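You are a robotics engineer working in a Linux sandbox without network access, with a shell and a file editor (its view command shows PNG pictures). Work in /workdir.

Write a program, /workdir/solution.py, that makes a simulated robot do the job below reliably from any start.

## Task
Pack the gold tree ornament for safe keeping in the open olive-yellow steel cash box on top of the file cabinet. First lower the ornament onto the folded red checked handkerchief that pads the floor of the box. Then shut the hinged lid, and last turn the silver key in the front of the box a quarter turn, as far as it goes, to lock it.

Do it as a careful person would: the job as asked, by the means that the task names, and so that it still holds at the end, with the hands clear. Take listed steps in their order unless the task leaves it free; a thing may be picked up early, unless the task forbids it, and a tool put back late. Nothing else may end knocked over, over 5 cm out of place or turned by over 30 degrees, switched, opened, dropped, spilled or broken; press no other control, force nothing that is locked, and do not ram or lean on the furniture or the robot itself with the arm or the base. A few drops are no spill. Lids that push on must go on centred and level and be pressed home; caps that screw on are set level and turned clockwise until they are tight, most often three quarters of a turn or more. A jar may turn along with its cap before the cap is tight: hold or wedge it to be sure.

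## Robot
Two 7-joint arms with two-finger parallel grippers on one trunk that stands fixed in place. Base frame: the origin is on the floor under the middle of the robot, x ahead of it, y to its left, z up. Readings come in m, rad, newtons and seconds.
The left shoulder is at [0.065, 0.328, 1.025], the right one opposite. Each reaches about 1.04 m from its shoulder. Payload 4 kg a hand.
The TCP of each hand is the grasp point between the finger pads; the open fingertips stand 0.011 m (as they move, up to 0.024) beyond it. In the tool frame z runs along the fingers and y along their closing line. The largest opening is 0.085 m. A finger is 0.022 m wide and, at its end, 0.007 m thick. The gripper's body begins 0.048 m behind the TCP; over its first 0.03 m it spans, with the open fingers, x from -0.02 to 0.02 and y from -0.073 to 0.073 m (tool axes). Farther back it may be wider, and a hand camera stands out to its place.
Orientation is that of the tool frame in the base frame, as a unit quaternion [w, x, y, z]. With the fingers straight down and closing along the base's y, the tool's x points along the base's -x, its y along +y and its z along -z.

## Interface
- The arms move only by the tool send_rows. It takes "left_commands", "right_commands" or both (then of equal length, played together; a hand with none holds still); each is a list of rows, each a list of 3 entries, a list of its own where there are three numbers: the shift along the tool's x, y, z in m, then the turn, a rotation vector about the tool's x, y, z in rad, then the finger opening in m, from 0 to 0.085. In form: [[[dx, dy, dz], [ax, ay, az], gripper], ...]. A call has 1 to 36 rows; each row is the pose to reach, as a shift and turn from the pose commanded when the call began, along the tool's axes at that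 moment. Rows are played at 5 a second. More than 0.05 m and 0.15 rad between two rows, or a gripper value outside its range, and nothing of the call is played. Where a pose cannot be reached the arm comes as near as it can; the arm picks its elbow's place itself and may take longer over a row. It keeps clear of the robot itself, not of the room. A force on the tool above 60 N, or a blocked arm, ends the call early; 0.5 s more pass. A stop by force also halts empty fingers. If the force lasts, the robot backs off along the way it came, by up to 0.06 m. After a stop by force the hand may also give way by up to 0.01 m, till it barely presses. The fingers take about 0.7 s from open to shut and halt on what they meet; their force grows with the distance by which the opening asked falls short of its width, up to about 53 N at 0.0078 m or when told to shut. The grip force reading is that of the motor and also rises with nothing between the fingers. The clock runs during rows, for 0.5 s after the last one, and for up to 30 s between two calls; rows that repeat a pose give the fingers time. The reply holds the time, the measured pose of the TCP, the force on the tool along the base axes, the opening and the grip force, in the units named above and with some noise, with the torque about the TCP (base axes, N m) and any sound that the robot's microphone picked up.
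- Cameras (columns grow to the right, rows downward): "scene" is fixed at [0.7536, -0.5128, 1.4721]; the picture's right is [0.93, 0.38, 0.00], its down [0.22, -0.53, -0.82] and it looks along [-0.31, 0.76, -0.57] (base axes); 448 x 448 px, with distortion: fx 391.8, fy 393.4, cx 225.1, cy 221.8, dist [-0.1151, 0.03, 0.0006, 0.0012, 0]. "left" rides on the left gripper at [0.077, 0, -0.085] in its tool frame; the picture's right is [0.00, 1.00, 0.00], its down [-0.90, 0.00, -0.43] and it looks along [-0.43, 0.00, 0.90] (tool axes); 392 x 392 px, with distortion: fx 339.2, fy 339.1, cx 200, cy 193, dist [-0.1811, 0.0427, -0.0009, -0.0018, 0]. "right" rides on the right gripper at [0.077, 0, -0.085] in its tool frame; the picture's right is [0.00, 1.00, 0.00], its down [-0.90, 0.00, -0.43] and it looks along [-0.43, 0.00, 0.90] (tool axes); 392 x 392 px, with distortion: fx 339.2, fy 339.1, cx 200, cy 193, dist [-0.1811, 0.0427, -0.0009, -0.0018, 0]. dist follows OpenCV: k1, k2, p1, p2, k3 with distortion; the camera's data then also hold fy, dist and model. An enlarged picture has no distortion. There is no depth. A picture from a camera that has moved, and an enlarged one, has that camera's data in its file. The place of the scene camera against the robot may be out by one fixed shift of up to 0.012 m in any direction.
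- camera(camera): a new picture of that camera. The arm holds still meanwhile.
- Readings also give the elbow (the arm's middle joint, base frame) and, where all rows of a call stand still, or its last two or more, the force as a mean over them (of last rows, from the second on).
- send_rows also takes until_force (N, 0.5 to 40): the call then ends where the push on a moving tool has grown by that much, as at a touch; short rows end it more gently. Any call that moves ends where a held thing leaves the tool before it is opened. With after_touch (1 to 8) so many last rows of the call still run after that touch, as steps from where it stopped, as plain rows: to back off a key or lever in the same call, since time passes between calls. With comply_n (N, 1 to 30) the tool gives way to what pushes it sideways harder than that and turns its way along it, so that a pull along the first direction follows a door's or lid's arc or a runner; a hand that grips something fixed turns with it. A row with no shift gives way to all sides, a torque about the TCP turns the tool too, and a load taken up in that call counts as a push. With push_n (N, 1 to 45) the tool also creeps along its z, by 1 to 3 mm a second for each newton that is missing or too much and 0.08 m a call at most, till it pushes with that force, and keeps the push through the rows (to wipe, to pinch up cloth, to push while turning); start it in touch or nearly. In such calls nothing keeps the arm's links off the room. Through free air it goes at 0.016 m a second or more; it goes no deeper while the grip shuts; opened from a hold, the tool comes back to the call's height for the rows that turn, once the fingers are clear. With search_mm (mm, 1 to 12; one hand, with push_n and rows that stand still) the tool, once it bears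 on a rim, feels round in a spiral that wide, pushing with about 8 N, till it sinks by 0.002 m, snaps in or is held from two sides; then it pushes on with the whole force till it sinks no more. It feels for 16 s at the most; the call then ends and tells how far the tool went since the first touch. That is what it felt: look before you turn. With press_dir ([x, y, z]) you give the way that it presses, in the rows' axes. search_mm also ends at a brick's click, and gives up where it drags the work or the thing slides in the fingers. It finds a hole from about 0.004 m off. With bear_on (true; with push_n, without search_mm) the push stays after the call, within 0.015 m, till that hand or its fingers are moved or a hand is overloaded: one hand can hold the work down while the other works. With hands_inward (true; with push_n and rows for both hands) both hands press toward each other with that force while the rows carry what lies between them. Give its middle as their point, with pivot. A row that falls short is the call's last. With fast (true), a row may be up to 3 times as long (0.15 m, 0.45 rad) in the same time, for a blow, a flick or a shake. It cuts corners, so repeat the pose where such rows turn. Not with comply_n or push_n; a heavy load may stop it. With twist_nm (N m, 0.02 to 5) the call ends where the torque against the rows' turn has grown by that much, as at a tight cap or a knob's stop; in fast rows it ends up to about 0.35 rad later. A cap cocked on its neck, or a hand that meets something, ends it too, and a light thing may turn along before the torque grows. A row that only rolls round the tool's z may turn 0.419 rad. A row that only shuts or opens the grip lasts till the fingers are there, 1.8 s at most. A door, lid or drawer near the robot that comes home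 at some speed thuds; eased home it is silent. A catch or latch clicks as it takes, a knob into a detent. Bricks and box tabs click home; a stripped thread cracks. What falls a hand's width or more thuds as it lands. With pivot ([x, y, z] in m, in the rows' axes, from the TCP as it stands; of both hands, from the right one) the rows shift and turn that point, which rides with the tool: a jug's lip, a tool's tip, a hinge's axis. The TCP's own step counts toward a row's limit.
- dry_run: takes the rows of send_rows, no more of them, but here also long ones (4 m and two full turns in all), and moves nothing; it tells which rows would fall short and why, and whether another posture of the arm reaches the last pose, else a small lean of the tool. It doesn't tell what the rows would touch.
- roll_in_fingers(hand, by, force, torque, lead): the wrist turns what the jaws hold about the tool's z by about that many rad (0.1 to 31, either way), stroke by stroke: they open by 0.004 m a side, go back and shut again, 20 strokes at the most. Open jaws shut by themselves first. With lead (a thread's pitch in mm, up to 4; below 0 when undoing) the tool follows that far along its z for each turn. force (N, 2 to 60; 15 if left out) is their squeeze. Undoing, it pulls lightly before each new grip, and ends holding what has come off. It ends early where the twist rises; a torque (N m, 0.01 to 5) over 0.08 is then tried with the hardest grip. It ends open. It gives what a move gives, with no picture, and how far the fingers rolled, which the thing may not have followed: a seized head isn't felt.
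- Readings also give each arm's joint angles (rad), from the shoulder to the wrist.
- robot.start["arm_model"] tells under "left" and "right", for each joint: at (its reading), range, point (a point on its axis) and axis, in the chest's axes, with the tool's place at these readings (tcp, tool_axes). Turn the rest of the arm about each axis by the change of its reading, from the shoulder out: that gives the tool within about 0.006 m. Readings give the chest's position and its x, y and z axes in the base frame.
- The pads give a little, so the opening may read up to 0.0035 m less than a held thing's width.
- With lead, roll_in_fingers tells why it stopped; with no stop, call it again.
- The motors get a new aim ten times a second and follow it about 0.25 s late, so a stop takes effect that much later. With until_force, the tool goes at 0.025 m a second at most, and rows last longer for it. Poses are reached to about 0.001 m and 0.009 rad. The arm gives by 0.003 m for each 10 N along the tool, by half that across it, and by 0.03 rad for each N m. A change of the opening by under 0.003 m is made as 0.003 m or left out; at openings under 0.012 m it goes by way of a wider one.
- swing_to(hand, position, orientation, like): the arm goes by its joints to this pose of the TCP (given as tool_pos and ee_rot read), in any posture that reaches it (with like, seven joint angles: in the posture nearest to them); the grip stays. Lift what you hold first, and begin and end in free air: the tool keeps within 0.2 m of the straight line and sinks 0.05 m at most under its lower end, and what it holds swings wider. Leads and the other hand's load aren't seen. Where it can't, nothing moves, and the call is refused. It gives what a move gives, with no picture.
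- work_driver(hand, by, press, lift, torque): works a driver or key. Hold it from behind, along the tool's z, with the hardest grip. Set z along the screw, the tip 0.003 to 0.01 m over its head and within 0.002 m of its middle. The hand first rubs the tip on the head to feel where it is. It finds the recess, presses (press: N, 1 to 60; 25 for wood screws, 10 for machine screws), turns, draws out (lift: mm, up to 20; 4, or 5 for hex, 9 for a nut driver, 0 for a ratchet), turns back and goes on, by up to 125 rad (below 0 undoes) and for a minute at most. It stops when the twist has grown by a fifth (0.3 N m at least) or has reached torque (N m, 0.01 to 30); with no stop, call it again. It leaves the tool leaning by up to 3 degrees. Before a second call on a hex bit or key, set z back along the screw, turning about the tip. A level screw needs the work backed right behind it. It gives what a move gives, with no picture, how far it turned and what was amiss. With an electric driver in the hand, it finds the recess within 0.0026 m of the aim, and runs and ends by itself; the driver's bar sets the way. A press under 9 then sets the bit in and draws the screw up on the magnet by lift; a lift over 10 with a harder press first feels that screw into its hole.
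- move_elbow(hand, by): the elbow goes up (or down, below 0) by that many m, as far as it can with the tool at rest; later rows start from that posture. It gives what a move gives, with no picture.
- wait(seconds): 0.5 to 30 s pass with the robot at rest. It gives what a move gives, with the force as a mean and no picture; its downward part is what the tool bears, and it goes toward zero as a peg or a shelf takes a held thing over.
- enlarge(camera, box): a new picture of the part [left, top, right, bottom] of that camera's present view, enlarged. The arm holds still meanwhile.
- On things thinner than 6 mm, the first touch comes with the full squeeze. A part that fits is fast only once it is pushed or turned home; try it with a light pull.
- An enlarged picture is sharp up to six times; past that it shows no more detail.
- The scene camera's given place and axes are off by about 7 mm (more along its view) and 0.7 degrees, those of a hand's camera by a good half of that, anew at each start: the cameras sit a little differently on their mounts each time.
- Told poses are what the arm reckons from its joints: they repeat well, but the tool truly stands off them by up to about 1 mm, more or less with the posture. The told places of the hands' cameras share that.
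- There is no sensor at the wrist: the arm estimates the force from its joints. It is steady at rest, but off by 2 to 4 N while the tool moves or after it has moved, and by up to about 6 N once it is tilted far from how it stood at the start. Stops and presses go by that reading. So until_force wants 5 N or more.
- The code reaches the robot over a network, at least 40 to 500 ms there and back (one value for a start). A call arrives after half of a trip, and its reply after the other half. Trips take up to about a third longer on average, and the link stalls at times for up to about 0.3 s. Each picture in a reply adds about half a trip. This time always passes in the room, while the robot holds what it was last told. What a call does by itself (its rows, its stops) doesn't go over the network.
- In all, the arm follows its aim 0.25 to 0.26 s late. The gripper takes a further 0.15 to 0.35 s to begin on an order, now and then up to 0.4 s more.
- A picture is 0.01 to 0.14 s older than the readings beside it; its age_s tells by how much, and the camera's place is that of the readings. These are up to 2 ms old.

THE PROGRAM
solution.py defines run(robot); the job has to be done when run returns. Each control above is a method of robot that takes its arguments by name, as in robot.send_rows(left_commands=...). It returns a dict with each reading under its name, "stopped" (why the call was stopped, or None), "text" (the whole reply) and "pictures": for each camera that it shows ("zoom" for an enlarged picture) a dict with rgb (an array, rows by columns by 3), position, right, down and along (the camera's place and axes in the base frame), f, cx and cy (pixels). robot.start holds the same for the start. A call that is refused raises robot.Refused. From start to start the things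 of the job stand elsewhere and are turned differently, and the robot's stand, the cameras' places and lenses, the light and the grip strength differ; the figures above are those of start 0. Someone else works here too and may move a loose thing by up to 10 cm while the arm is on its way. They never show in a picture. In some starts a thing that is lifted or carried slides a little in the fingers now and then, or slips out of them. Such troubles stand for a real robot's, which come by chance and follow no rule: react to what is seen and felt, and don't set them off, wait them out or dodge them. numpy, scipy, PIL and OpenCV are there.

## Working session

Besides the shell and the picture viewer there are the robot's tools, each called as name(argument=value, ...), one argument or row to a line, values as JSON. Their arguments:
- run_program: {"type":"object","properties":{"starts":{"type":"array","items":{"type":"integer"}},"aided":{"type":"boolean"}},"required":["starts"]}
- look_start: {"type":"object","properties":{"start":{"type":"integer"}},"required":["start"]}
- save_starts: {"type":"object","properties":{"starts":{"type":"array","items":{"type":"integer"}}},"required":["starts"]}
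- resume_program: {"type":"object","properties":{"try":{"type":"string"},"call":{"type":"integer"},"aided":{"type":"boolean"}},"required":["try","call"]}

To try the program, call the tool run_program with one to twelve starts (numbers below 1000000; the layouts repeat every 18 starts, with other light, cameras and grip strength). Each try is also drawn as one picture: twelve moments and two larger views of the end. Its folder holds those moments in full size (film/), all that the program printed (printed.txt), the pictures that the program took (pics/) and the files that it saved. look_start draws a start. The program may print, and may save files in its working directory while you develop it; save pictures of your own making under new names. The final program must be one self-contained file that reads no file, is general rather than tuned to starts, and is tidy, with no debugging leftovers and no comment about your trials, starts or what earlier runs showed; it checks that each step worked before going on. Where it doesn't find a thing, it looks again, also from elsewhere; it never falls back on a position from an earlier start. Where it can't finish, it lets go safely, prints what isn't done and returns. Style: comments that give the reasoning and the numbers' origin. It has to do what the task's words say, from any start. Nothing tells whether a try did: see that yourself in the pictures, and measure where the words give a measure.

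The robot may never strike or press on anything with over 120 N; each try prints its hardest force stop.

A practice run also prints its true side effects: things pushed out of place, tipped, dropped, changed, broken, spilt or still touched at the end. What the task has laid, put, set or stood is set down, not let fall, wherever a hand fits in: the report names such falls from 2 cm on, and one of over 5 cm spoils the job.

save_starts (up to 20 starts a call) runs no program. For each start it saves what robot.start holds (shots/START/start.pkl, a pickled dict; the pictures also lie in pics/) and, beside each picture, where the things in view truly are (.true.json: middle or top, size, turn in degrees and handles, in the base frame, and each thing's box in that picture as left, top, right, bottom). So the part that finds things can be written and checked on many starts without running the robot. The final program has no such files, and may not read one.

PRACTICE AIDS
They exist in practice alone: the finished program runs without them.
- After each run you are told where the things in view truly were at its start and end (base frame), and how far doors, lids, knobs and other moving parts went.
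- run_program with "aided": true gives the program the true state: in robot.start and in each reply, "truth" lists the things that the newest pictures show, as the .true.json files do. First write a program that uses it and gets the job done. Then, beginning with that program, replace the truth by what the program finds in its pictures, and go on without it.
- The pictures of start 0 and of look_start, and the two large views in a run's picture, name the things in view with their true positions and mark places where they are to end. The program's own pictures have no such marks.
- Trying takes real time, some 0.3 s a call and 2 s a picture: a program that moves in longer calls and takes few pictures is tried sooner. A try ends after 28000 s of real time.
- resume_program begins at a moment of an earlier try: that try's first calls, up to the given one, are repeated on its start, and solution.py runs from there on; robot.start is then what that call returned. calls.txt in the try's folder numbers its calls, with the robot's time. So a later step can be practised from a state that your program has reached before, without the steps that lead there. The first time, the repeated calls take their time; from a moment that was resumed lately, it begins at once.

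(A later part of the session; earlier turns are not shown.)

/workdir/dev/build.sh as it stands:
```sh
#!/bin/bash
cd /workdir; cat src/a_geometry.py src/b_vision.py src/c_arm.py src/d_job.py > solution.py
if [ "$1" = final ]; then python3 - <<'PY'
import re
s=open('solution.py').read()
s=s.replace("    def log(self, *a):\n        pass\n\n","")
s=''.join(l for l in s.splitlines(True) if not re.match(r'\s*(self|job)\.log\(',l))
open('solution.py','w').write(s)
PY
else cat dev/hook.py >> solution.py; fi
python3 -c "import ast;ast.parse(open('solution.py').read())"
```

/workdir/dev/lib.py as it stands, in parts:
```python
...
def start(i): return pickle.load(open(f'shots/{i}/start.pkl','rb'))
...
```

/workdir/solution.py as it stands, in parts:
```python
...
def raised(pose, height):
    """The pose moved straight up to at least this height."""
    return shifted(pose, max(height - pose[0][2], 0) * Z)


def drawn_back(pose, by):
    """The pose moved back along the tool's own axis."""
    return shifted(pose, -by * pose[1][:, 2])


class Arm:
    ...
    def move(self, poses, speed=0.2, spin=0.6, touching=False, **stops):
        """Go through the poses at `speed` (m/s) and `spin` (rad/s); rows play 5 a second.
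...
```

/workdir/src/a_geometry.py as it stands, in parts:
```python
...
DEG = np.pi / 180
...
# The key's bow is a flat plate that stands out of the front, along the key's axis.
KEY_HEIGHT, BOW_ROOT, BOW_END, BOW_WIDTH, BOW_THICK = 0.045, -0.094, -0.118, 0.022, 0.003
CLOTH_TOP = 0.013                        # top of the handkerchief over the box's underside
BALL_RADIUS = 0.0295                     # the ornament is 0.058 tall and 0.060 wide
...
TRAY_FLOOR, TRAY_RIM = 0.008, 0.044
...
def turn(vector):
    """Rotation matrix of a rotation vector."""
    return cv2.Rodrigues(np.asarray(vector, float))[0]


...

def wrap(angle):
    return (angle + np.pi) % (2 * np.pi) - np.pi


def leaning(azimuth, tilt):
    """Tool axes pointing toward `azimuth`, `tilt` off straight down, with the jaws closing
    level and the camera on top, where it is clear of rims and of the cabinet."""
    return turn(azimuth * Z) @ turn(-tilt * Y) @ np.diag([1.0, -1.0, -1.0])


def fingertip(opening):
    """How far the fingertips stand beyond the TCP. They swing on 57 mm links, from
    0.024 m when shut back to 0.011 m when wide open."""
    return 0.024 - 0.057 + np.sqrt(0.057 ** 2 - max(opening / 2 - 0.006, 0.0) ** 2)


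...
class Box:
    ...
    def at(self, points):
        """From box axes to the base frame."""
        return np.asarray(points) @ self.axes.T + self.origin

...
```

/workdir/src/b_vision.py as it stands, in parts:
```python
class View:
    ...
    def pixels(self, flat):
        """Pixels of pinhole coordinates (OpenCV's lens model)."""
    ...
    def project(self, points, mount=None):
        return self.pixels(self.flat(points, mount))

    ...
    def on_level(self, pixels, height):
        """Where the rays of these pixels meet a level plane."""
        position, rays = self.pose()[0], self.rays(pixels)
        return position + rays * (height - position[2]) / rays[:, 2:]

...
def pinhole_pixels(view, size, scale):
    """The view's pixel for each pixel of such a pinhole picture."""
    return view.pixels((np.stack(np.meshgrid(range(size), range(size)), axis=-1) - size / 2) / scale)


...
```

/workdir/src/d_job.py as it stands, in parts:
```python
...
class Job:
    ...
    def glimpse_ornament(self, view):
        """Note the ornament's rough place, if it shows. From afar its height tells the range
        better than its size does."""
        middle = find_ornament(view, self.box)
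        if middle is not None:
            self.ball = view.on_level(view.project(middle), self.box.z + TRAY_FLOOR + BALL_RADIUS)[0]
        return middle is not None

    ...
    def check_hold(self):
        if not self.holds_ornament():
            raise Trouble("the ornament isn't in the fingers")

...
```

```bash
cd /workdir && sed -n '/=====/,$p' runs/025_start11/log.txt | grep -v '^shares\|^refit' | cut -c1-210 | head -70; for s in 0 5 9 13; do echo == $s; grep '^plans\|=====\|^lowered' runs/025_start$s/log.txt;  done
```

```text
=========== placed
   pic 18_scene
   send_ l t98 F [0.3, 1.1, 0.3] T [-0.09, -0.01, 0.07] w 0.0852 0 q [0.3,0.3,0.1,1.7,-0.1,0.8,0.1] ez 1.42
   pic 19_left
   send_ l t102 F [0.7, 1.2, 1.5] T [-0.01, 0.29, 0.13] w 0.0852 0 q [0.2,0.3,-0.1,1.9,0.2,0.6,0.9] ez 1.42
   pic 20_left
ball [0.5777 0.2135 0.7475] ERR [-2.3, -0.5, -18.5]
ball [0.5821 0.2186 0.7535] ERR [2.1, 4.6, -12.5]
   pic 21_scene
tray None
ball [0.5798 0.2149 0.7595] ERR [-0.2, 0.9, -6.5]
plans 1 (0.241 (40 45 -5 12 98 87))
plans 1 (0.241 (40 45 -5 12 98 92))
plans 5 (0.808 (0 -15 -16 25 -12 -13)) (0.976 (20 75 16 25 -122 -73))
   send_ l t136 F [-1.4, 0.6, 1.0] T [-0.24, -0.2, 0.11] w 0.0724 0 q [0.3,0.7,0.2,1.4,-0.1,1.1,-0.2] ez 1.34
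   pic 22_left
ball [0.5760 0.2132 0.7573] ERR [-4.0, -0.8, -8.7]
   send_ l t139 F [-0.8, 0.0, 1.7] T [-0.11, -0.21, 0.18] w 0.0724 0 q [0.3,0.8,0.2,1.4,-0.1,1.0,-0.2] ez 1.33
   pic 23_left
ball [0.5768 0.2134 0.7609] ERR [-3.2, -0.6, -5.1]
   send_ l t142 F [-0.7, 0.4, 1.3] T [-0.03, -0.09, 0.35] w 0.0724 0 q [0.3,0.8,0.2,1.5,-0.2,0.8,-0.1] ez 1.31
   pic 24_left
ball [0.5772 0.2140 0.7620] ERR [-2.8, -0.0, -4.0]
ball [0.5784 0.2138 0.7630] ERR [-1.6, -0.2, -3.0]
   send_ l t145 F [-0.7, 0.7, 1.3] T [-0.05, -0.1, 0.34] w 0.0568 5 q [0.3,0.8,0.2,1.5,-0.2,0.8,-0.1] ez 1.31
   send_ l t147 F [-0.9, 0.8, 3.9] T [-0.05, -0.05, 0.36] w 0.0568 27 q [0.3,0.8,0.2,1.5,-0.2,0.8,-0.1] ez 1.31
   send_ l t148 F [-0.8, 1.2, 1.1] T [-0.19, -0.07, -0.02] w 0.0524 0 q [0.3,0.8,0.2,1.5,-0.2,0.9,-0.1] ez 1.32 stopped in row 3 (left hand): the held thing left the tool; the commanded pose is now the measured
      TRUE ball [0.585,0.217,0.766] tilt 0 hinge [0.735,0.254,0.803] [-0.71,0.71] lid 105.0 key 90.0
TROUBLE stopped in row 3 (left hand): the held thing left the tool
   send_ l t150 F [-0.6, 1.3, 1.0] T [-0.22, -0.06, -0.03] w 0.0684 0 q [0.3,0.8,0.2,1.5,-0.2,0.9,-0.1] ez 1.32
   send_ l t152 F [0.5, -0.5, -0.4] T [0.03, 0.02, -0.21] w 0.0684 0 q [0.3,0.7,0.2,1.4,-0.1,1.0,-0.1] ez 1.34
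   pic 25_scene
   send_ l t154 F [0.6, 0.6, -0.1] T [-0.17, -0.03, -0.02] w 0.0852 0 q [0.3,0.3,0.1,1.7,-0.1,0.8,0.1] ez 1.42
   pic 26_left
   send_ l t158 F [0.2, 1.1, 0.8] T [-0.05, 0.12, 0.1] w 0.0852 0 q [0.2,0.3,-0.1,1.9,0.2,0.6,0.9] ez 1.42
   pic 27_left
ball [0.5830 0.2168 0.7480] ERR [-2.0, -0.2, -18.0]
ball [0.5870 0.2214 0.7539] ERR [2.0, 4.4, -12.1]
   pic 28_scene
tray None
ball [0.5849 0.2180 0.7593] ERR [-0.1, 1.0, -6.7]
plans 5 (0.536 (30 -60 -5 12 -112 -53)) (0.517 (30 -60 -5 12 -102 -53))
   send_ l t166 F [-1.7, 0.6, 0.1] T [-0.29, -0.27, 0.23] w 0.0724 0 q [-0.2,0.9,-0.2,1.1,-0.3,1.3,1.1] ez 1.27
   pic 29_left
ball [0.5816 0.2155 0.7592] ERR [-3.4, -1.5, -6.8]
   send_ l t170 F [-0.3, 1.5, -0.2] T [-0.41, 0.16, 0.28] w 0.0724 0 q [-0.2,1.0,-0.2,1.2,-0.3,1.2,1.1] ez 1.26
   pic 30_left
ball [0.5826 0.2165 0.7616] ERR [-2.4, -0.5, -4.4]
   send_ l t173 F [0.0, 0.9, 1.1] T [-0.23, -0.08, 0.17] w 0.0724 0 q [-0.2,1.0,-0.2,1.3,-0.3,1.1,1.1] ez 1.25
   pic 31_left
ball [0.5832 0.2173 0.7624] ERR [-1.8, 0.3, -3.6]
ball [0.5837 0.2169 0.7631] ERR [-1.3, -0.1, -2.9]
   send_ l t176 F [0.1, 0.7, 3.2] T [-0.28, -0.12, 0.2] w 0.0608 25 q [-0.2,1.0,-0.2,1.3,-0.3,1.1,1.1] ez 1.25
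   send_ l t179 F [0.5, 1.5, -2.2] T [-0.48, 0.14, -0.09] w 0.0608 27 q [-0.2,0.9,-0.2,1.3,-0.3,1.2,1.1] ez 1.29
      TRUE ball [0.583,0.215,0.841] tilt 5 hinge [0.735,0.254,0.803] [-0.71,0.71] lid 105.0 key 90.0
   pic 32_left
   pic 33_scene
   send_ l t182 F [-1.1, 1.4, 0.7] T [-0.3, -0.04, 0.22] w 0.0608 27 q [-0.0,0.8,-0.1,1.5,-0.6,0.7,0.4] ez 1.32
      TRUE ball [0.68,0.182,0.841] tilt 5 hinge [0.735,0.254,0.803] [-0.71,0.71] lid 105.0 key 90.0
   pic 34_left
   pic 35_scene
   send_ l t184 F [-0.5, 1.6, 0.8] T [-0.25, 0.02, 0.16] w 0.0608 27 q [-0.0,0.8,-0.1,1.5,-0.6,0.7,0.4] ez 1.32
      TRUE ball [0.679,0.183,0.841] tilt 5 hinge [0.735,0.254,0.803] [-0.71,0.71] lid 105.0 key 90.0
   send_ l t187 F [-0.3, -0.4, -0.1] T [-0.11, -0.06, 0.29] w 0.0608 27 q [-0.1,0.9,-0.1,1.5,-0.7,0.6,0.5] ez 1.29
      TRUE ball [0.678,0.182,0.779] tilt 5 hinge [0.735,0.254,0.803] [-0.71,0.71] lid 105.0 key 90.0
   send_ l t189 F [-0.7, 0.4, -0.2] T [-0.22, -0.2, 0.24] w 0.0608 27 q [-0.1,0.9,-0.1,1.5,-0.7,0.5,0.5] ez 1.29 stopped in row 5 (left hand): the force on the tool changed by as much as was asked; the commande
      TRUE ball [0.679,0.182,0.775] tilt 5 hinge [0.735,0.254,0.803] [-0.71,0.71] lid 105.0 key 90.0
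lowered [0.0001 0.0002 0.0058]
   send_ l t191 F [-1.0, 1.9, -1.8] T [-0.46, -0.16, 0.11] w 0.0724 0 q [-0.1,0.9,-0.1,1.5,-0.7,0.5,0.5] ez 1.29
      TRUE ball [0.677,0.184,0.775] tilt 0 hinge [0.735,0.254,0.803] [-0.71,0.71] lid 105.0 key 90.0
== 0
plans 5 (0.301 (40 45 -5 12 44 95)) (0.301 (40 45 -5 12 34 95))
plans 5 (0.301 (40 45 -5 12 49 95)) (0.301 (40 45 -5 12 44 95))
lowered [0.0010 0.0004 0.0051]
=========== placed
plans 4 (0.538 (20 -60 -5 12 -104 -86)) (0.549 (20 -75 0 12 -124 -76))
lowered [0.0003 0.0005 -0.0038]
== 5
plans 5 (0.400 (30 15 5 12 -126 -78)) (0.400 (30 15 5 12 34 -78))
plans 5 (0.445 (35 15 5 12 29 -78)) (0.445 (35 15 5 12 -126 -78))
lowered [0.0007 -0.0000 0.0044]
=========== placed
plans 4 (0.352 (30 15 5 12 -78 -71)) (0.258 (30 0 5 12 -98 -71))
plans 5 (0.439 (25 0 5 12 -93 -86)) (0.423 (25 7 5 12 -88 -86))
plans 5 (0.938 (30 0 13 22 -88 -71)) (0.938 (30 15 13 22 -78 -71))
lowered [-0.0006 -0.0004 -0.0088]
plans 5 (1.000 (0 0 0 2 -31 -31)) (1.000 (0 0 0 2 -41 -41))
lowered [0.0006 -0.0004 -0.0010]
== 9
plans 5 (0.618 (30 45 -5 12 54 64)) (0.618 (30 45 -5 12 44 64))
lowered [-0.0006 -0.0000 -0.0008]
=========== placed
plans 5 (0.639 (40 45 -5 12 54 69)) (0.587 (40 45 -5 12 64 69))
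lowered [0.0003 -0.0004 -0.0016]
== 13
plans 4 (0.580 (30 60 0 12 15 53)) (0.524 (40 45 -5 12 25 43))
lowered [-0.0000 -0.0000 0.0040]
=========== placed
plans 5 (0.257 (30 15 5 12 104 95)) (0.269 (30 -90 0 12 94 95))
plans 5 (0.369 (25 0 5 12 89 90)) (0.358 (30 -7 5 12 84 85))
plans 5 (0.993 (30 0 13 22 94 95)) (1.000 (30 15 13 22 104 95))
lowered [-0.0000 -0.0018 -0.0047]
plans 5 (1.000 (0 0 0 2 -15 -15)) (1.000 (0 0 0 2 -25 -25))
lowered [0.0006 0.0002 -0.0000]
```

View /workdir/runs/025_start11/film.png

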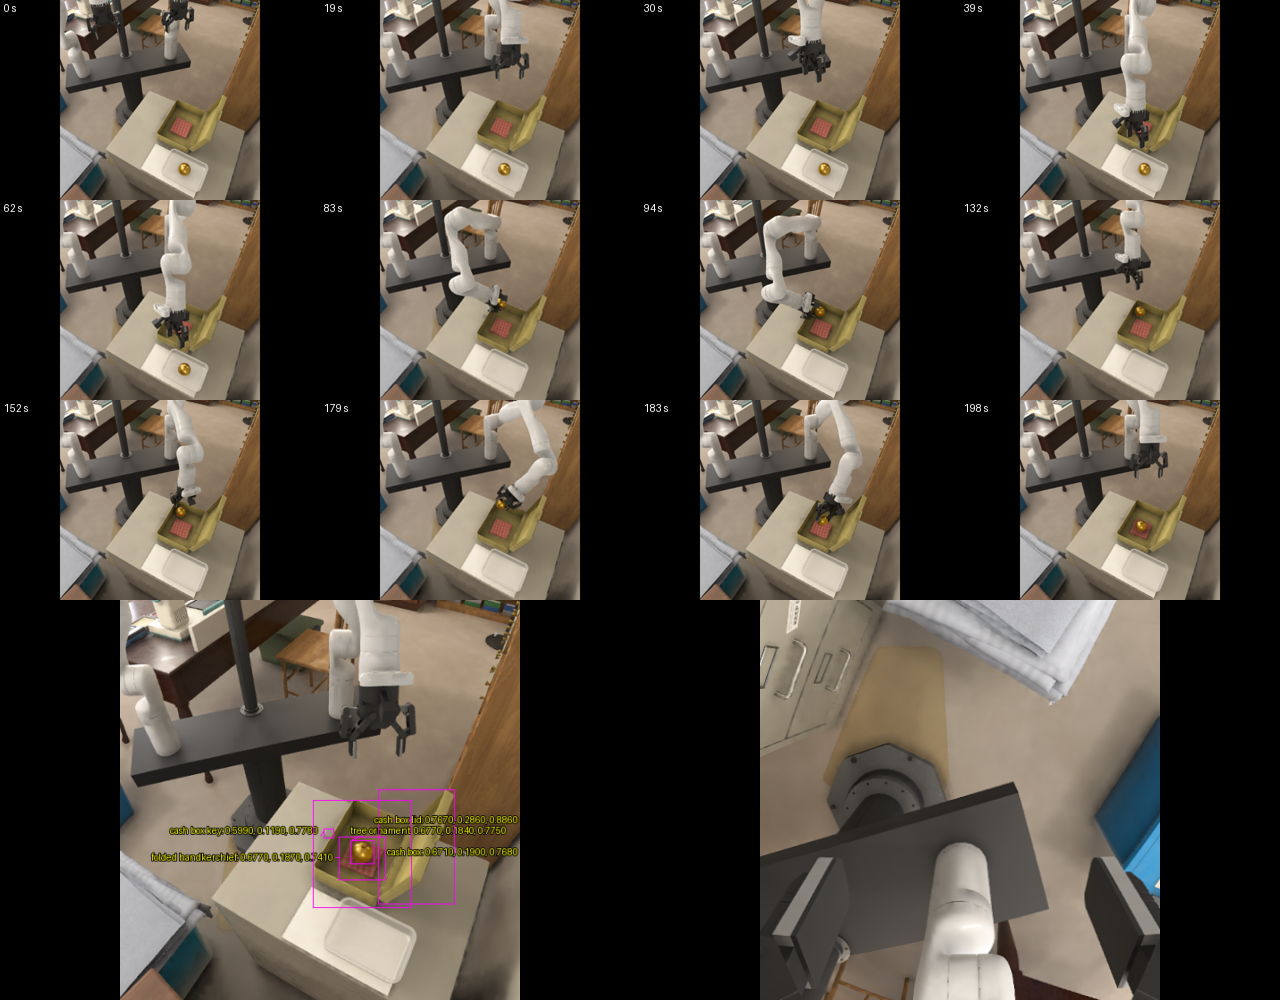

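```bash
cd /workdir && dev/build.sh final && awk 'length>100{print FILENAME": "FNR": "length}' solution.py; python3 -m pyflakes solution.py 2>&1 | head; grep -n 'log\|print' solution.py; wc -l solution.py; python3 - <<'E'
import ast,re,collections
s=open('/workdir/solution.py').read(); t=ast.parse(s)
names=collections.Counter(re.findall(r'[A-Za-z_]\w*',s))
for n in ast.walk(t):
    if isinstance(n,(ast.FunctionDef,ast.ClassDef)) and names[n.name]<2: print('unused',n.name)
    if isinstance(n,ast.Name) and isinstance(n.ctx,ast.Store) and names[n.id]<2: print('unused',n.id)
    if isinstance(n,ast.alias) and names[n.asname or n.name]<2: print('unused',n.name)
    if isinstance(n,ast.FunctionDef):
        loc=collections.Counter(x.id for x in ast.walk(n) if isinstance(x,ast.Name) and isinstance(x.ctx,ast.Load))
        for x in ast.walk(n):
            if isinstance(x,ast.Name) and isinstance(x.ctx,ast.Store) and x.id!='_' and not loc[x.id]: print('unused local',n.name,x.id)
E
sed -n '/^# Openings/,/^class Job/p' solution.py
```

```text
solution.py: 433: 101
solution.py: 1094: 101
python3.13: No module named pyflakes
213:        self.redness = np.log(red / self.bright)
214:        self.yellowness = np.log(self.bright / self.blue)
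289:    mask = cv2.morphologyEx(mask.astype(np.uint8), cv2.MORPH_OPEN, np.ones((3, 3), np.uint8))
371:    view, lightest = views[0], np.log(np.max([v.bright for v in views], axis=0))
544:        gold = cv2.morphologyEx(np.uint8(gold), cv2.MORPH_CLOSE, np.ones((5, 5), np.uint8))
595:        slopes = lines(sample(np.log(view.bright), pixels))
1425:                print(f"{step.__name__}: {trouble}")
1443:        print("Not done:", ", ".join(name for _, _, name in steps))
1445:        print("Done: the ornament is packed, and the box is shut and locked.")
1445 solution.py
unused wrap
unused BOW_ROOT
# Openings. The ornament reads 0.059 to 0.061 across its facets. The grip rises by 7 N for
# each mm that the opening falls short, so this squeezes it with 25 to 35 N and the tab with 20.
# The open jaws clear the ornament, the tab and the level bow by 6 mm a side or more.
BALL_OPEN, BALL_WIDTH, BALL_GRIPS = 0.072, 0.060, (0.0555, 0.052, 0.0485)
TAB_OPEN, TAB_GRIP = 0.068, 0.047
KEY_OPEN = 0.034
# Heights over the cabinet top. The ornament is carried low, in case it slips.
CARRY = RIM + BALL_RADIUS + 0.015
OVER_LID = 0.38             # the open lid ends at 0.27
APPROACH = 0.10             # from this far back the hand's camera sees the whole ornament
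FELT = 8                    # a touch; the force reading alone wanders by up to 4 N
EASY = 0.35                 # with this much left to every joint, an arm follows its rows well
# Lid angles: one that can be pressed home from above, and what the pictures can't tell from 0.
AJAR, SHUT = 8 * DEG, 3 * DEG
# Tilts of the tool off straight down, the preferred ones first. For the lid they are those at
# the open and at the shut end, within the range where the fingers clear its edge.
LID_TILTS = np.array(list(product((10, 20, 30), (45, 35, 25)))) * DEG
KEY_TILTS = np.array([45, 40, 50, 35, 55, 30]) * DEG
KEY_STROKE = 50 * DEG       # rolled back farther, the hand comes too near the cabinet top


@dataclass(frozen=True)
class Grasp:
    """How the hand holds the ornament: the tool's `tilt` off straight down, its `spin` about
    its own axis, and the ornament's middle in tool axes. Tilt and spin together slant the
    jaws' line, so that one finger can stay above a rim close by."""
    tilt: float
    spin: float
    held: np.ndarray

    def pose(self, ball, azimuth):
        axes = leaning(azimuth, self.tilt) @ turn(self.spin * Z)
        return ball - axes @ self.held, axes

    @property
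    def cost(self):
        """Upright grasps with the ornament deep and central on the pads hold best."""
        return 0.1 * self.tilt + 0.05 * abs(self.spin) + 25 * np.linalg.norm(self.held)


# Places of the ornament's middle in the tool, as (x, z) in mm. The pads span 11 mm each way in
# x and end at z = 19 mm. A full grasp has the ornament's widest part well on them. A nip has
# it at or up to 8 mm past their edge: that is within the rubber's friction, and enough to move
# it out of a corner where no finger fits beside it.
FULL_GRASPS = [(0, 2), (0, 7), (0, 12), (-5, 12), (5, 12)]
NIPS = [(0, 18), (0, 23), (0, 27)] + [
    (side * x, z) for side in (-1, 1) for x, z in ((10, 18), (13, 22), (16, 12), (16, 25))]


def roomy(plans):
    """Whether the best plan has 5 mm of room, twice what the pictures may be off by."""
    return bool(plans) and plans[0][0] > 0.5


def lid_arc(box, tilts, lids):
    """The pads on the two ends of the lid's tab, at these lid angles. The jaws' line is
    parallel to the hinge, so the tab can pivot between them as the lid turns; it does so
    where it passes the pads' edge. That spot is kept in the middle of the fingertips, and
    their corners 2.5 mm off the lid. The tool's tilt goes from the first of `tilts` to the
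    second as the lid shuts."""
    reach = 0.0025 + 0.003 + FINGER_WIDTH / 2 * abs(np.cos(box.lid + tilts[0]))
    poses = []
    for lid in lids:
        pivot = replace(box, lid=lid).on_lid([-LID_LENGTH - reach, 0, TAB_HEIGHT])
        axes = leaning(box.yaw, np.interp(lid, (0, LID_OPEN), tilts[::-1]))
        poses.append(drawn_back((pivot, axes), fingertip(TAB_WIDTH) - 0.003))
    return poses


def key_arc(box, tilt, back):
    """The pads round the key's bow, as the whole hand rolls about the key's axis in the way
    that locks: from `back` short of upright to 2 degrees past it, for the arm's give."""
    poses = []
    for roll in np.linspace(-back, 2 * DEG, 6):
        axes = turn(-roll * box.axes[:, 0]) @ leaning(box.yaw, tilt)
        poses.append(drawn_back((box.at([-0.108, 0, KEY_HEIGHT]), axes), fingertip(0) - 0.008))
    return poses


class Job:
```

```bash
cd /workdir && python3 - <<'E'
def sub(f,old,new):
    s=open(f).read(); assert s.count(old)==1,(f,old,s.count(old)); open(f,'w').write(s.replace(old,new))
sub('src/a_geometry.py','''def wrap(angle):
    return (angle + np.pi) % (2 * np.pi) - np.pi


''','')
sub('src/a_geometry.py','KEY_HEIGHT, BOW_ROOT, BOW_END, BOW_WIDTH, BOW_THICK = 0.045, -0.094, -0.118, 0.022, 0.003','KEY_HEIGHT, BOW_MIDDLE, BOW_END, BOW_WIDTH, BOW_THICK = 0.045, -0.108, -0.118, 0.022, 0.003')
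sub('src/d_job.py','''    poses = []
    for roll in np.linspace(-back, 2 * DEG, 6):
        axes = turn(-roll * box.axes[:, 0]) @ leaning(box.yaw, tilt)
        poses.append(drawn_back((box.at([-0.108, 0, KEY_HEIGHT]), axes), fingertip(0) - 0.008))
''','''    bow, poses = box.at([BOW_MIDDLE, 0, KEY_HEIGHT]), []
    for roll in np.linspace(-back, 2 * DEG, 6):
        axes = turn(-roll * box.axes[:, 0]) @ leaning(box.yaw, tilt)
        poses.append(drawn_back((bow, axes), fingertip(0) - 0.008))     # 8 mm up the pads
''')
sub('src/b_vision.py','''    return view.pixels((np.stack(np.meshgrid(range(size), range(size)), axis=-1) - size / 2) / scale)
''','''    grid = np.stack(np.meshgrid(range(size), range(size)), axis=-1)
    return view.pixels((grid - size / 2) / scale)
''')
sub('src/d_job.py','''            self.ball = view.on_level(view.project(middle), self.box.z + TRAY_FLOOR + BALL_RADIUS)[0]
''','''            height = self.box.z + TRAY_FLOOR + BALL_RADIUS
            self.ball = view.on_level(view.project(middle), height)[0]
''')
sub('src/d_job.py','''# Openings. The ornament reads 0.059 to 0.061 across its facets. The grip rises by 7 N for
# each mm that the opening falls short, so this squeezes it with 25 to 35 N and the tab with 20.
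# The open jaws clear the ornament, the tab and the level bow by 6 mm a side or more.
''','''# Openings. The open jaws clear the ornament, the tab and the level bow by 6 mm a side or more.
# The ornament is 0.059 to 0.061 across its facets. The grip rises by up to 7 N for each mm that
# the opening falls short, so the first of its grips squeezes it with 15 to 35 N, and the tab
# gets 20. The later ones, for a narrower hold, go on in about the gripper's least step.
''')
E
dev/build.sh final; awk 'length>100{print FILENAME": "FNR": "length}' solution.py; sed -n '/^class Job/,$p' solution.py | head -420
```

```text
class Job:
    def __init__(self, robot):
        self.robot = robot
        readings = dict(robot.start)
        self.arms = {hand: Arm(robot, hand, readings) for hand in ("left", "right")}
        self.mounts = {camera: np.zeros(6) for camera in ("scene", "left", "right")}
        self.arm = None             # the arm in use
        self.surveyed = None        # the arm whose camera has surveyed the box
        self.shunned = None         # the arm that last fell short in this step
        self.box = self.tray = None
        self.cloth = None           # the middle of the handkerchief's top, in box axes
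        self.ball = None            # where the ornament was last seen
        self.sightings = []         # of the ornament, since it last moved
        self.grasp = None           # how it is held, while it is
        self.picked_at = None       # the pose at which it was gripped

    # Moving

    def room(self, spheres, poses):
        """For each pose, the gap between these spheres on the tool and the nearest thing."""
        positions, axes = map(np.array, zip(*poses))
        centres = (positions[:, None] + spheres[:, :3] @ axes.transpose(0, 2, 1)).reshape(-1, 3)
        distance = np.min([t.distance(centres) for t in (self.box, self.tray) if t], axis=0)
        return (distance.reshape(len(poses), -1) - spheres[:, 3]).min(axis=1)

    def route(self, goal):
        """The lowest clear way to a pose: straight, round a side of the lid, or over it."""
        box, here = self.box, self.arm.pose
        spheres, enough = gripper_spheres(self.arm.opening), 0.025
        if self.grasp:
            spheres, enough = np.vstack([spheres, [*self.grasp.held, BALL_RADIUS]]), 0.014
        routes = [[goal]]
        for height in (CARRY, 0.16, 0.25, OVER_LID):
            up, down = raised(here, box.z + height), raised(goal, box.z + height)
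            side = np.sign(box.local(here[0] + goal[0] - box.origin)[1])
            detours = [[(box.at([x, side * (HALF_WIDTH + y), height]), here[1])]
                       for x, y in ((0.04, 0.04), (0.0, 0.07))]
            routes += [[up, *detour, down, goal] for detour in [[], *detours]]
        # Either end may have less room than is enough. Near it, the way may be as tight.
        at_ends = self.room(spheres, [here, goal]) - 0.002
        for widening, route in product((0.15, 0), routes):
            poses = filled([here, *route], 0.01, 0.1)
            from_ends = np.linalg.norm([[p - here[0], p - goal[0]] for p, _ in poses], axis=2)
            needed = (np.minimum(at_ends, 0.75 * at_ends) + widening * from_ends).min(axis=1)
            if np.all(self.room(spheres, poses) >= needed.clip(max=enough)):
                return route
        return None

    def rise(self, arm):
        """Lift a hand to over the open lid, or as near to that as it gets."""
        with suppress(OutOfReach):
            arm.move([raised(arm.pose, self.box.z + OVER_LID)])

    def unwind(self, *goals):
        """Swing the arm into the plain posture, high over one of the goals or over the box."""
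        self.rise(self.arm)
        poses = [raised(pose, self.box.z + OVER_LID)
                 for pose in (*goals, *self.viewpoints(self.box.origin, 0.45, 35))]
        self.arm.swing(sorted(poses, key=lambda pose: self.arm.margin([pose]) < 0.2))

    def enter(self, ways):
        """Go to the beginning of the first of these ways that the robot says it can follow
        to the end, and return that way's index. An empty hand unwinds its arm before it
        makes do with any but the first."""
        for fresh in (False, True) if ways else ():
            if fresh:
                self.unwind(ways[0][0])
            for index, way in enumerate(ways if fresh or self.grasp else ways[:1]):
                route = self.route(way[0])
                if route and self.arm.can_follow(route + way[1:]):
                    # The arm follows late; each corner comes twice so that it isn't cut.
                    self.arm.move([pose for pose in route for _ in range(2)],
                                  speed=0.1 if self.grasp else 0.2)
                    return index
        raise OutOfReach(f"the {self.arm.hand} arm has no clear way there")

    def use(self, rating):
        """Take the best rated arm, unless it has just fallen short; park the other one."""
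        idle, self.arm = sorted(self.arms.values(), key=lambda arm: (
            arm is not self.shunned, rating(arm) + 0.1 * (arm is self.surveyed)))
        if self.surveyed is not self.arm:
            self.surveyed = None
            self.rise(idle)
            side = np.sign(idle.shoulder[1])
            idle.swing([(idle.shoulder + [0.24, 0.08 * side, 0.17], leaning(0.3 * side, 0.1))])
            self.survey()
            self.surveyed = self.arm

    def reach(self, pose, what):
        """Go the last stretch slowly, so that a touch stops the hand before it does harm."""
        if self.arm.move([pose], speed=0.04, until_force=FELT):
            raise Trouble(f"the hand met something on its way to {what}")

    def facing(self, point):
        return heading(point - self.arm.shoulder)

    # Looking

    def view_of(self, camera, picture):
        arm = self.arms.get(camera)
        view = View(camera, picture, self.mounts[camera], arm and (*arm.pose, arm.width))
        if self.grasp:      # from close by, the ornament's paler reflections would pass for paint
            position, axes = self.arm.pose
            view.hide(position + axes @ self.grasp.held, BALL_RADIUS + 0.008)
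        return view

    def look(self, camera=None):
        camera = camera or self.arm.hand
        return self.view_of(camera, self.robot.camera(camera=camera)["pictures"][camera])

    def viewpoints(self, target, distance, tilt, spin=0):
        """Up to three easy poses that aim the hand's camera at the target. The tool leans
        away from the shoulder by about `tilt` degrees. A `spin` about the tool's axis takes
        the camera round to one side, while the arm stays in its plain posture."""
        poses, changes = [], product(range(-45, 46, 15), range(-40, 21, 5))
        for aside, lower in sorted(changes, key=lambda change: np.hypot(*change)):
            axes = leaning(self.facing(target) + aside * DEG, (tilt + lower) * DEG)
            axes = axes @ turn(spin * DEG * Z)
            sight = (axes @ turn(-CAMERA_PITCH * Y))[:, 2]
            pose = target - distance * sight - axes @ CAMERA_AT, axes
            if self.room(gripper_spheres(WIDEST), [pose]) > 0.035 and self.arm.margin([pose]) > 0.3:
                poses.append(pose)
            if len(poses) == 3:
                break
        return poses

    def look_at(self, *aim):
        self.arm.opening = WIDEST       # keeps the fingers at the picture's edges
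        self.enter([[pose] for pose in self.viewpoints(*aim)])
        return self.look()

    def find_box(self):
        """Find the box in the first pictures, or else with the hands looking round."""
        views = [self.view_of(*item) for item in self.robot.start["pictures"].items()]
        for azimuth in (None, 0, 50, -50):
            if azimuth is not None:
                for arm in self.arms.values():
                    with suppress(OutOfReach):
                        arm.swing([(arm.shoulder + [0.35, 0, 0.25], leaning(azimuth * DEG, 1.0))])
                views = [self.look(camera) for camera in self.mounts]
            if box := search_box(views):
                box, shares = fit_box(views, box, [0.03, 0.03, 0.03, 0.2, 0.2], (10, 5, 3), True)
                if sorted(shares)[-2] > 0.35:       # two cameras agree on it
                    self.box = box
                    for view in views:
                        self.glimpse_ornament(view)
                    return
            for mount in self.mounts.values():
                mount[:] = 0
        raise Trouble("the box isn't in sight")

    def survey(self):
        """Look at the box from three sides, and fit it together with the cameras' mounts.
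        That brings the error from up to 10 mm down to about 2 mm."""
        self.unwind()
        views = [self.look_at(self.box.at([0.03, 0, 0.09]), 0.42, tilt, spin)
                 for tilt, spin in ((30, -65), (50, 0), (30, 65))]
        align_to_pads(views)
        views.append(self.look("scene"))
        for anew in (False, True):
            box = search_box(views, self.box) if anew else self.box
            if box:
                box, shares = fit_box(views, box, [0.02, 0.02, 0.02, 0.1, 0.1], (14, 7, 4, 3),
                                      free_mounts=True, pads=True)
                if np.median(shares) > 0.45 and covers_paint(views, box):
                    self.box = box
                    return self.follow_cloth(views)
        raise Trouble("the box isn't where it was, or it moved while being looked at")

    def follow_box(self, views):
        """Bring the box's pose up to date, searching anew if it has moved far."""
        for anew in (False, True):
            box = search_box(views, self.box) if anew else self.box
            if box:
                box, shares = fit_box(views, box, [0.004, 0.004, 0.0005, 0.02, 0.05], (8, 4, 3))
                if max(shares) > 0.3 and covers_paint(views, box):
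                    self.box = box
                    return self.follow_cloth(views)
        self.surveyed = None
        raise Trouble("the box isn't where it was")

    def face_box(self, depth=0.0, height=RIM):
        """Look at the box from close by and bring its pose up to date. Returns the view."""
        view = self.look_at(self.box.at([depth, 0, height]), 0.36, 40)
        self.follow_box([view, self.look("scene")])
        return view

    def follow_cloth(self, views):
        found = [c for view in views if (c := find_cloth(view, self.box)) is not None]
        if found:
            self.cloth = np.mean(found, axis=0)

    def sight_ornament(self, view):
        """The camera's position and the ornament's middle as seen from there, or None."""
        middle = find_ornament(view, self.box)
        return None if middle is None else (view.pose()[0], middle)

    def glimpse_ornament(self, view):
        """Note the ornament's rough place, if it shows. From afar its height tells the range
        better than its size does."""
        middle = find_ornament(view, self.box)
        if middle is not None:
            height = self.box.z + TRAY_FLOOR + BALL_RADIUS
            self.ball = view.on_level(view.project(middle), height)[0]
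        return middle is not None

    # Packing the ornament

    def in_box(self, point):
        return np.all(np.abs(self.box.local(point)[:2]) < (HALF_DEPTH, HALF_WIDTH))

    def locate_ornament(self):
        """Seek the ornament where it was last seen, in the box and round the box; then look
        at it and at its tray from two sides at least."""
        self.glimpse_ornament(self.look("scene"))
        places = [] if self.ball is None else [self.ball]
        places += [self.box.at([x, y, BALL_RADIUS]) for x, y in (
            (0, 0), (0.1, -0.25), (0.1, 0.25), (0.3, 0), (-0.2, 0))]
        self.use(lambda arm: -np.linalg.norm(places[0] - arm.shoulder))
        for place in places:
            with suppress(OutOfReach):
                views = [self.look_at(place, 0.33, 40)]
                if self.glimpse_ornament(views[0]):
                    break
        else:
            raise Trouble("the ornament isn't in sight")
        for spin in (65, -65):
            views.append(self.look_at(self.ball, 0.30, 30, spin))
            self.sightings = [s for view in views if (s := self.sight_ornament(view))]
            tray = None if self.in_box(self.ball) else find_tray(views, self.box, self.ball)
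            if len(self.sightings) > 1 and (tray or self.in_box(self.ball)):
                break
        self.follow_box([*views, self.look("scene")])
        self.tray = tray or self.tray
        self.ball = fused(self.sightings)
        self.check_still()

    def check_still(self):
        """Sightings of an ornament at rest agree to 4 mm."""
        if any(apart(sighting, self.ball) > 0.008 for sighting in self.sightings):
            self.ball = self.sightings[-1][1]
            raise Trouble("the ornament has moved")

    def rest(self):
        """Where the ornament's middle is to come."""
        if self.cloth is None:
            self.surveyed = None
            raise Trouble("the handkerchief isn't in sight")
        return self.box.at(self.cloth + BALL_RADIUS * Z)

    def ease(self, ball, grasps, level, step):
        """How well each grasp works on an ornament at `ball`, from azimuths `step` degrees
        apart: to get there along the fingers, and to lift it to `level`. It is 1 with 10 mm
        of room and with EASY left to every joint, and less with less of either."""
        azimuths = self.facing(ball) + np.arange(-110, 111, step) * DEG
        by_tilt = {grasp.tilt: replace(grasps[0], tilt=grasp.tilt, spin=0) for grasp in grasps}
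        margin = {tilt: [self.arm.margin([grasp.pose(ball, a)]) for a in azimuths]
                  for tilt, grasp in by_tilt.items()}
        ease = np.minimum(np.array([margin[grasp.tilt] for grasp in grasps]) / EASY, 1)
        opened, shut = gripper_spheres(BALL_OPEN), gripper_spheres(BALL_WIDTH)
        stages = [(opened, back, 0) for back in np.linspace(0, APPROACH, 6)]
        stages += [(shut, 0, up) for up in np.linspace(0, level - ball[2], 4)]
        for grasp, row in zip(grasps, ease):
            poses = {k: grasp.pose(ball, azimuths[k]) for k in np.flatnonzero(row > 0)}
            for spheres, back, up in stages:
                if (left := np.flatnonzero(row > 0)).size:
                    moved = [shifted(drawn_back(poses[k], back), up * Z) for k in left]
                    row[left] = np.minimum(row[left], self.room(spheres, moved) / 0.010)
        return ease, azimuths

    def plan(self, places, goal, level):
        """The best grasps, one for each azimuth, that work both where the ornament lies and
        at the goal. The hand only turns about the vertical in between, so the ornament stays
        upright. Where room is tight, the angles are tried in finer steps. Returns rows of
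        ease, grasp, and the azimuths at the two places."""
        for step in (10, 5):
            grasps = [Grasp(tilt * DEG, spin * DEG, np.array([x, 0, z]) / 1000)
                      for tilt in range(0, 61, step) for spin in np.arange(-90, 91, 1.5 * step)
                      for x, z in places]
            pick, there = self.ease(self.ball, grasps, level, step)
            place, here = self.ease(goal, grasps, level, step)
            pick, place, there = pick[:, :, None], place[:, None, :], there[:, None]
            ease = np.minimum(pick, place)
            # The tighter place counts most; small turns of hand and arm decide between equals.
            score = (ease + 0.1 * (pick + place) - np.array([[[g.cost]] for g in grasps])
                     - 0.05 * np.abs(there - here) - 0.03 * np.abs(there - there.mean()))
            score[ease < 0.15] = -np.inf
            plans = []
            for a in np.argsort(-score.max(axis=(0, 2)))[:5]:
                g, b = np.unravel_index(score[:, a].argmax(), score[:, a].shape)
                if np.isfinite(score[g, a, b]):
                    plans.append((ease[g, a, b], grasps[g], there[a, 0], here[b]))
            if roomy(plans):
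                break
        return plans

    def pick_up(self, plans, goal, level):
        """Grip the ornament by one of the plans and lift its middle to `level`."""
        arm, ways = self.arm, []
        for _, grasp, there, here in plans:
            low, down = grasp.pose(self.ball, there), grasp.pose(goal, here)
            ways.append([drawn_back(low, APPROACH), low, shifted(low, (level - self.ball[2]) * Z),
                         shifted(down, (level - goal[2]) * Z), down])
        arm.opening = BALL_OPEN
        _, grasp, azimuth, _ = plans[self.enter(ways)]
        # Close in along the fingers, and make sure each time that the ornament is still there.
        for back in (0.05, 0.0, None):
            sighting = self.sight_ornament(self.look())
            if not sighting:
                raise Trouble("the ornament has moved")
            self.sightings.append(sighting)
            self.check_still()
            self.ball = fused(self.sightings)
            if back is not None:
                self.reach(drawn_back(grasp.pose(self.ball, azimuth), back), "the ornament")
        for opening in BALL_GRIPS:      # a nip meets the ornament where it is narrower
            arm.grip(opening)
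            if arm.reading("gripper_force") > 14:
                break
        self.grasp, self.picked_at = grasp, arm.pose
        self.check_hold()
        arm.move([shifted(arm.aim, max(level - self.ball[2], 0.01) * Z)], speed=0.06, touching=True)
        self.check_hold()

    def holds_ornament(self):
        """With nothing between them the jaws would have reached their opening, and read 0 N."""
        return abs(self.arm.width - BALL_WIDTH) < 0.008 and self.arm.reading("gripper_force") > 6

    def check_hold(self):
        if not self.holds_ornament():
            raise Trouble("the ornament isn't in the fingers")

    def carry(self, goal, level):
        """Bring the ornament over the goal, at `level`."""
        grasp, axes = self.grasp, self.arm.pose[1]
        (ease,), azimuths = self.ease(goal, [grasp], level, 5)
        downs = [grasp.pose(goal, a) for a in azimuths]
        turns = np.array([np.linalg.norm(turn_of(down[1] @ axes.T)) for down in downs])
        self.enter([[shifted(downs[k], (level - goal[2]) * Z), downs[k]]
                    for k in np.argsort(0.05 * turns - ease)[:5] if ease[k] > 0.1])
        self.check_hold()

    def set_down(self, goal):
        """Lower the ornament, the last part slowly, until it is felt to stand; then let go.
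        It may touch up to 25 mm early, if it has slid toward the fingertips."""
        arm, start = self.arm, self.arm.pose
        down = goal - start[1] @ self.grasp.held, start[1]
        arm.move([raised(down, start[0][2])], speed=0.05)
        arm.move([shifted(down, 0.01 * Z)], speed=0.05, until_force=FELT)
        arm.move([shifted(down, -0.012 * Z)], speed=0.012, until_force=6)
        if arm.pose[0][2] - down[0][2] > 0.025:
            arm.move([start], speed=0.05)
            raise Trouble("the hand met something while lowering the ornament")
        self.release(BALL_OPEN)
        self.ball = goal

    def release(self, opening):
        """Open the fingers and draw them back the way they point."""
        self.arm.grip(opening)
        self.grasp = None
        with suppress(OutOfReach):
            self.arm.move([drawn_back(self.arm.pose, 0.06)], speed=0.06)

    def free_ornament(self):
        """Find the ornament and plan its way. If it lies too near a wall for a full grasp,
        first move it to the middle of the tray or the box, barely lifted."""
        self.locate_ornament()
        plans, middle = self.plan(FULL_GRASPS, self.rest(), self.box.z + CARRY), self.rest()
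        if self.tray and not self.in_box(self.ball):
            middle = self.tray.origin + (TRAY_FLOOR + BALL_RADIUS) * Z
        if not roomy(plans) and np.linalg.norm(middle - self.ball) > 0.02:
            level = middle[2] + 0.012
            self.pick_up(self.plan(NIPS, middle, level) or plans, middle, level)
            self.carry(middle, level)
            self.set_down(middle)
            self.locate_ornament()
            plans = self.plan(FULL_GRASPS, self.rest(), self.box.z + CARRY)
        return plans

    def pack(self):
        """An ornament that has slipped is picked up again, wherever it lies, and lowered."""
        plans = self.free_ornament()
        level, goal = self.box.z + CARRY, None
        self.pick_up(plans, self.rest(), level)
        for _ in range(4):      # until a look finds the box still where the ornament was brought
            self.follow_box([self.look(), self.look("scene")])
            if goal is not None and np.linalg.norm(self.rest() - goal) < 0.01:
                break
            goal = self.rest()
            self.carry(goal, level)
        else:
            raise Trouble("the box keeps moving")
        self.set_down(self.rest())
        if not self.packed(self.face_box()):
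            raise Trouble("the ornament doesn't lie on the middle of the handkerchief")

    def packed(self, view):
        """Whether the ornament shows well within the handkerchief, whose edges are 50 mm
        from its middle."""
        sighting = self.sight_ornament(view)
        return sighting and apart(sighting, self.rest()) < 0.025

    # Shutting the lid

    def lid_way(self, tilts):
        """The approach to the tab and the arc from there to the shut lid."""
        arc = lid_arc(self.box, tilts, np.linspace(self.box.lid, 0, 7))
        return [drawn_back(arc[0], 0.05), *arc]

    def lid_ease(self, arm):
        """How well the arm follows the lid with each pair of tilts; 1 is well enough."""
        return np.array([min(arm.margin(self.lid_way(tilts)) / EASY, 1) for tilts in LID_TILTS])

    def lower_lid(self):
        """Pinch the tab and guide the lid all the way: let go early, it would fall.
        Returns whether the catch was heard to take."""
        arm, box = self.arm, self.box
        choices = LID_TILTS[np.argsort(-self.lid_ease(arm), kind="stable")]
        arm.opening = TAB_OPEN
        tilts = choices[self.enter([self.lid_way(tilts) for tilts in choices])]
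```

```bash
cd /workdir && python3 - <<'E'
def sub(f,old,new):
    s=open(f).read(); assert s.count(old)==1,(f,old,s.count(old)); open(f,'w').write(s.replace(old,new))
sub('src/d_job.py','''        arm.move([raised(down, start[0][2])], speed=0.05)
''','''        arm.move([raised(down, start[0][2])], speed=0.05)
        self.check_hold()
''')
E
dev/build.sh final; cp solution.py dev/final_v1.py; grep -c 'truth\|pickle\|open(' solution.py
```

```text
0
```

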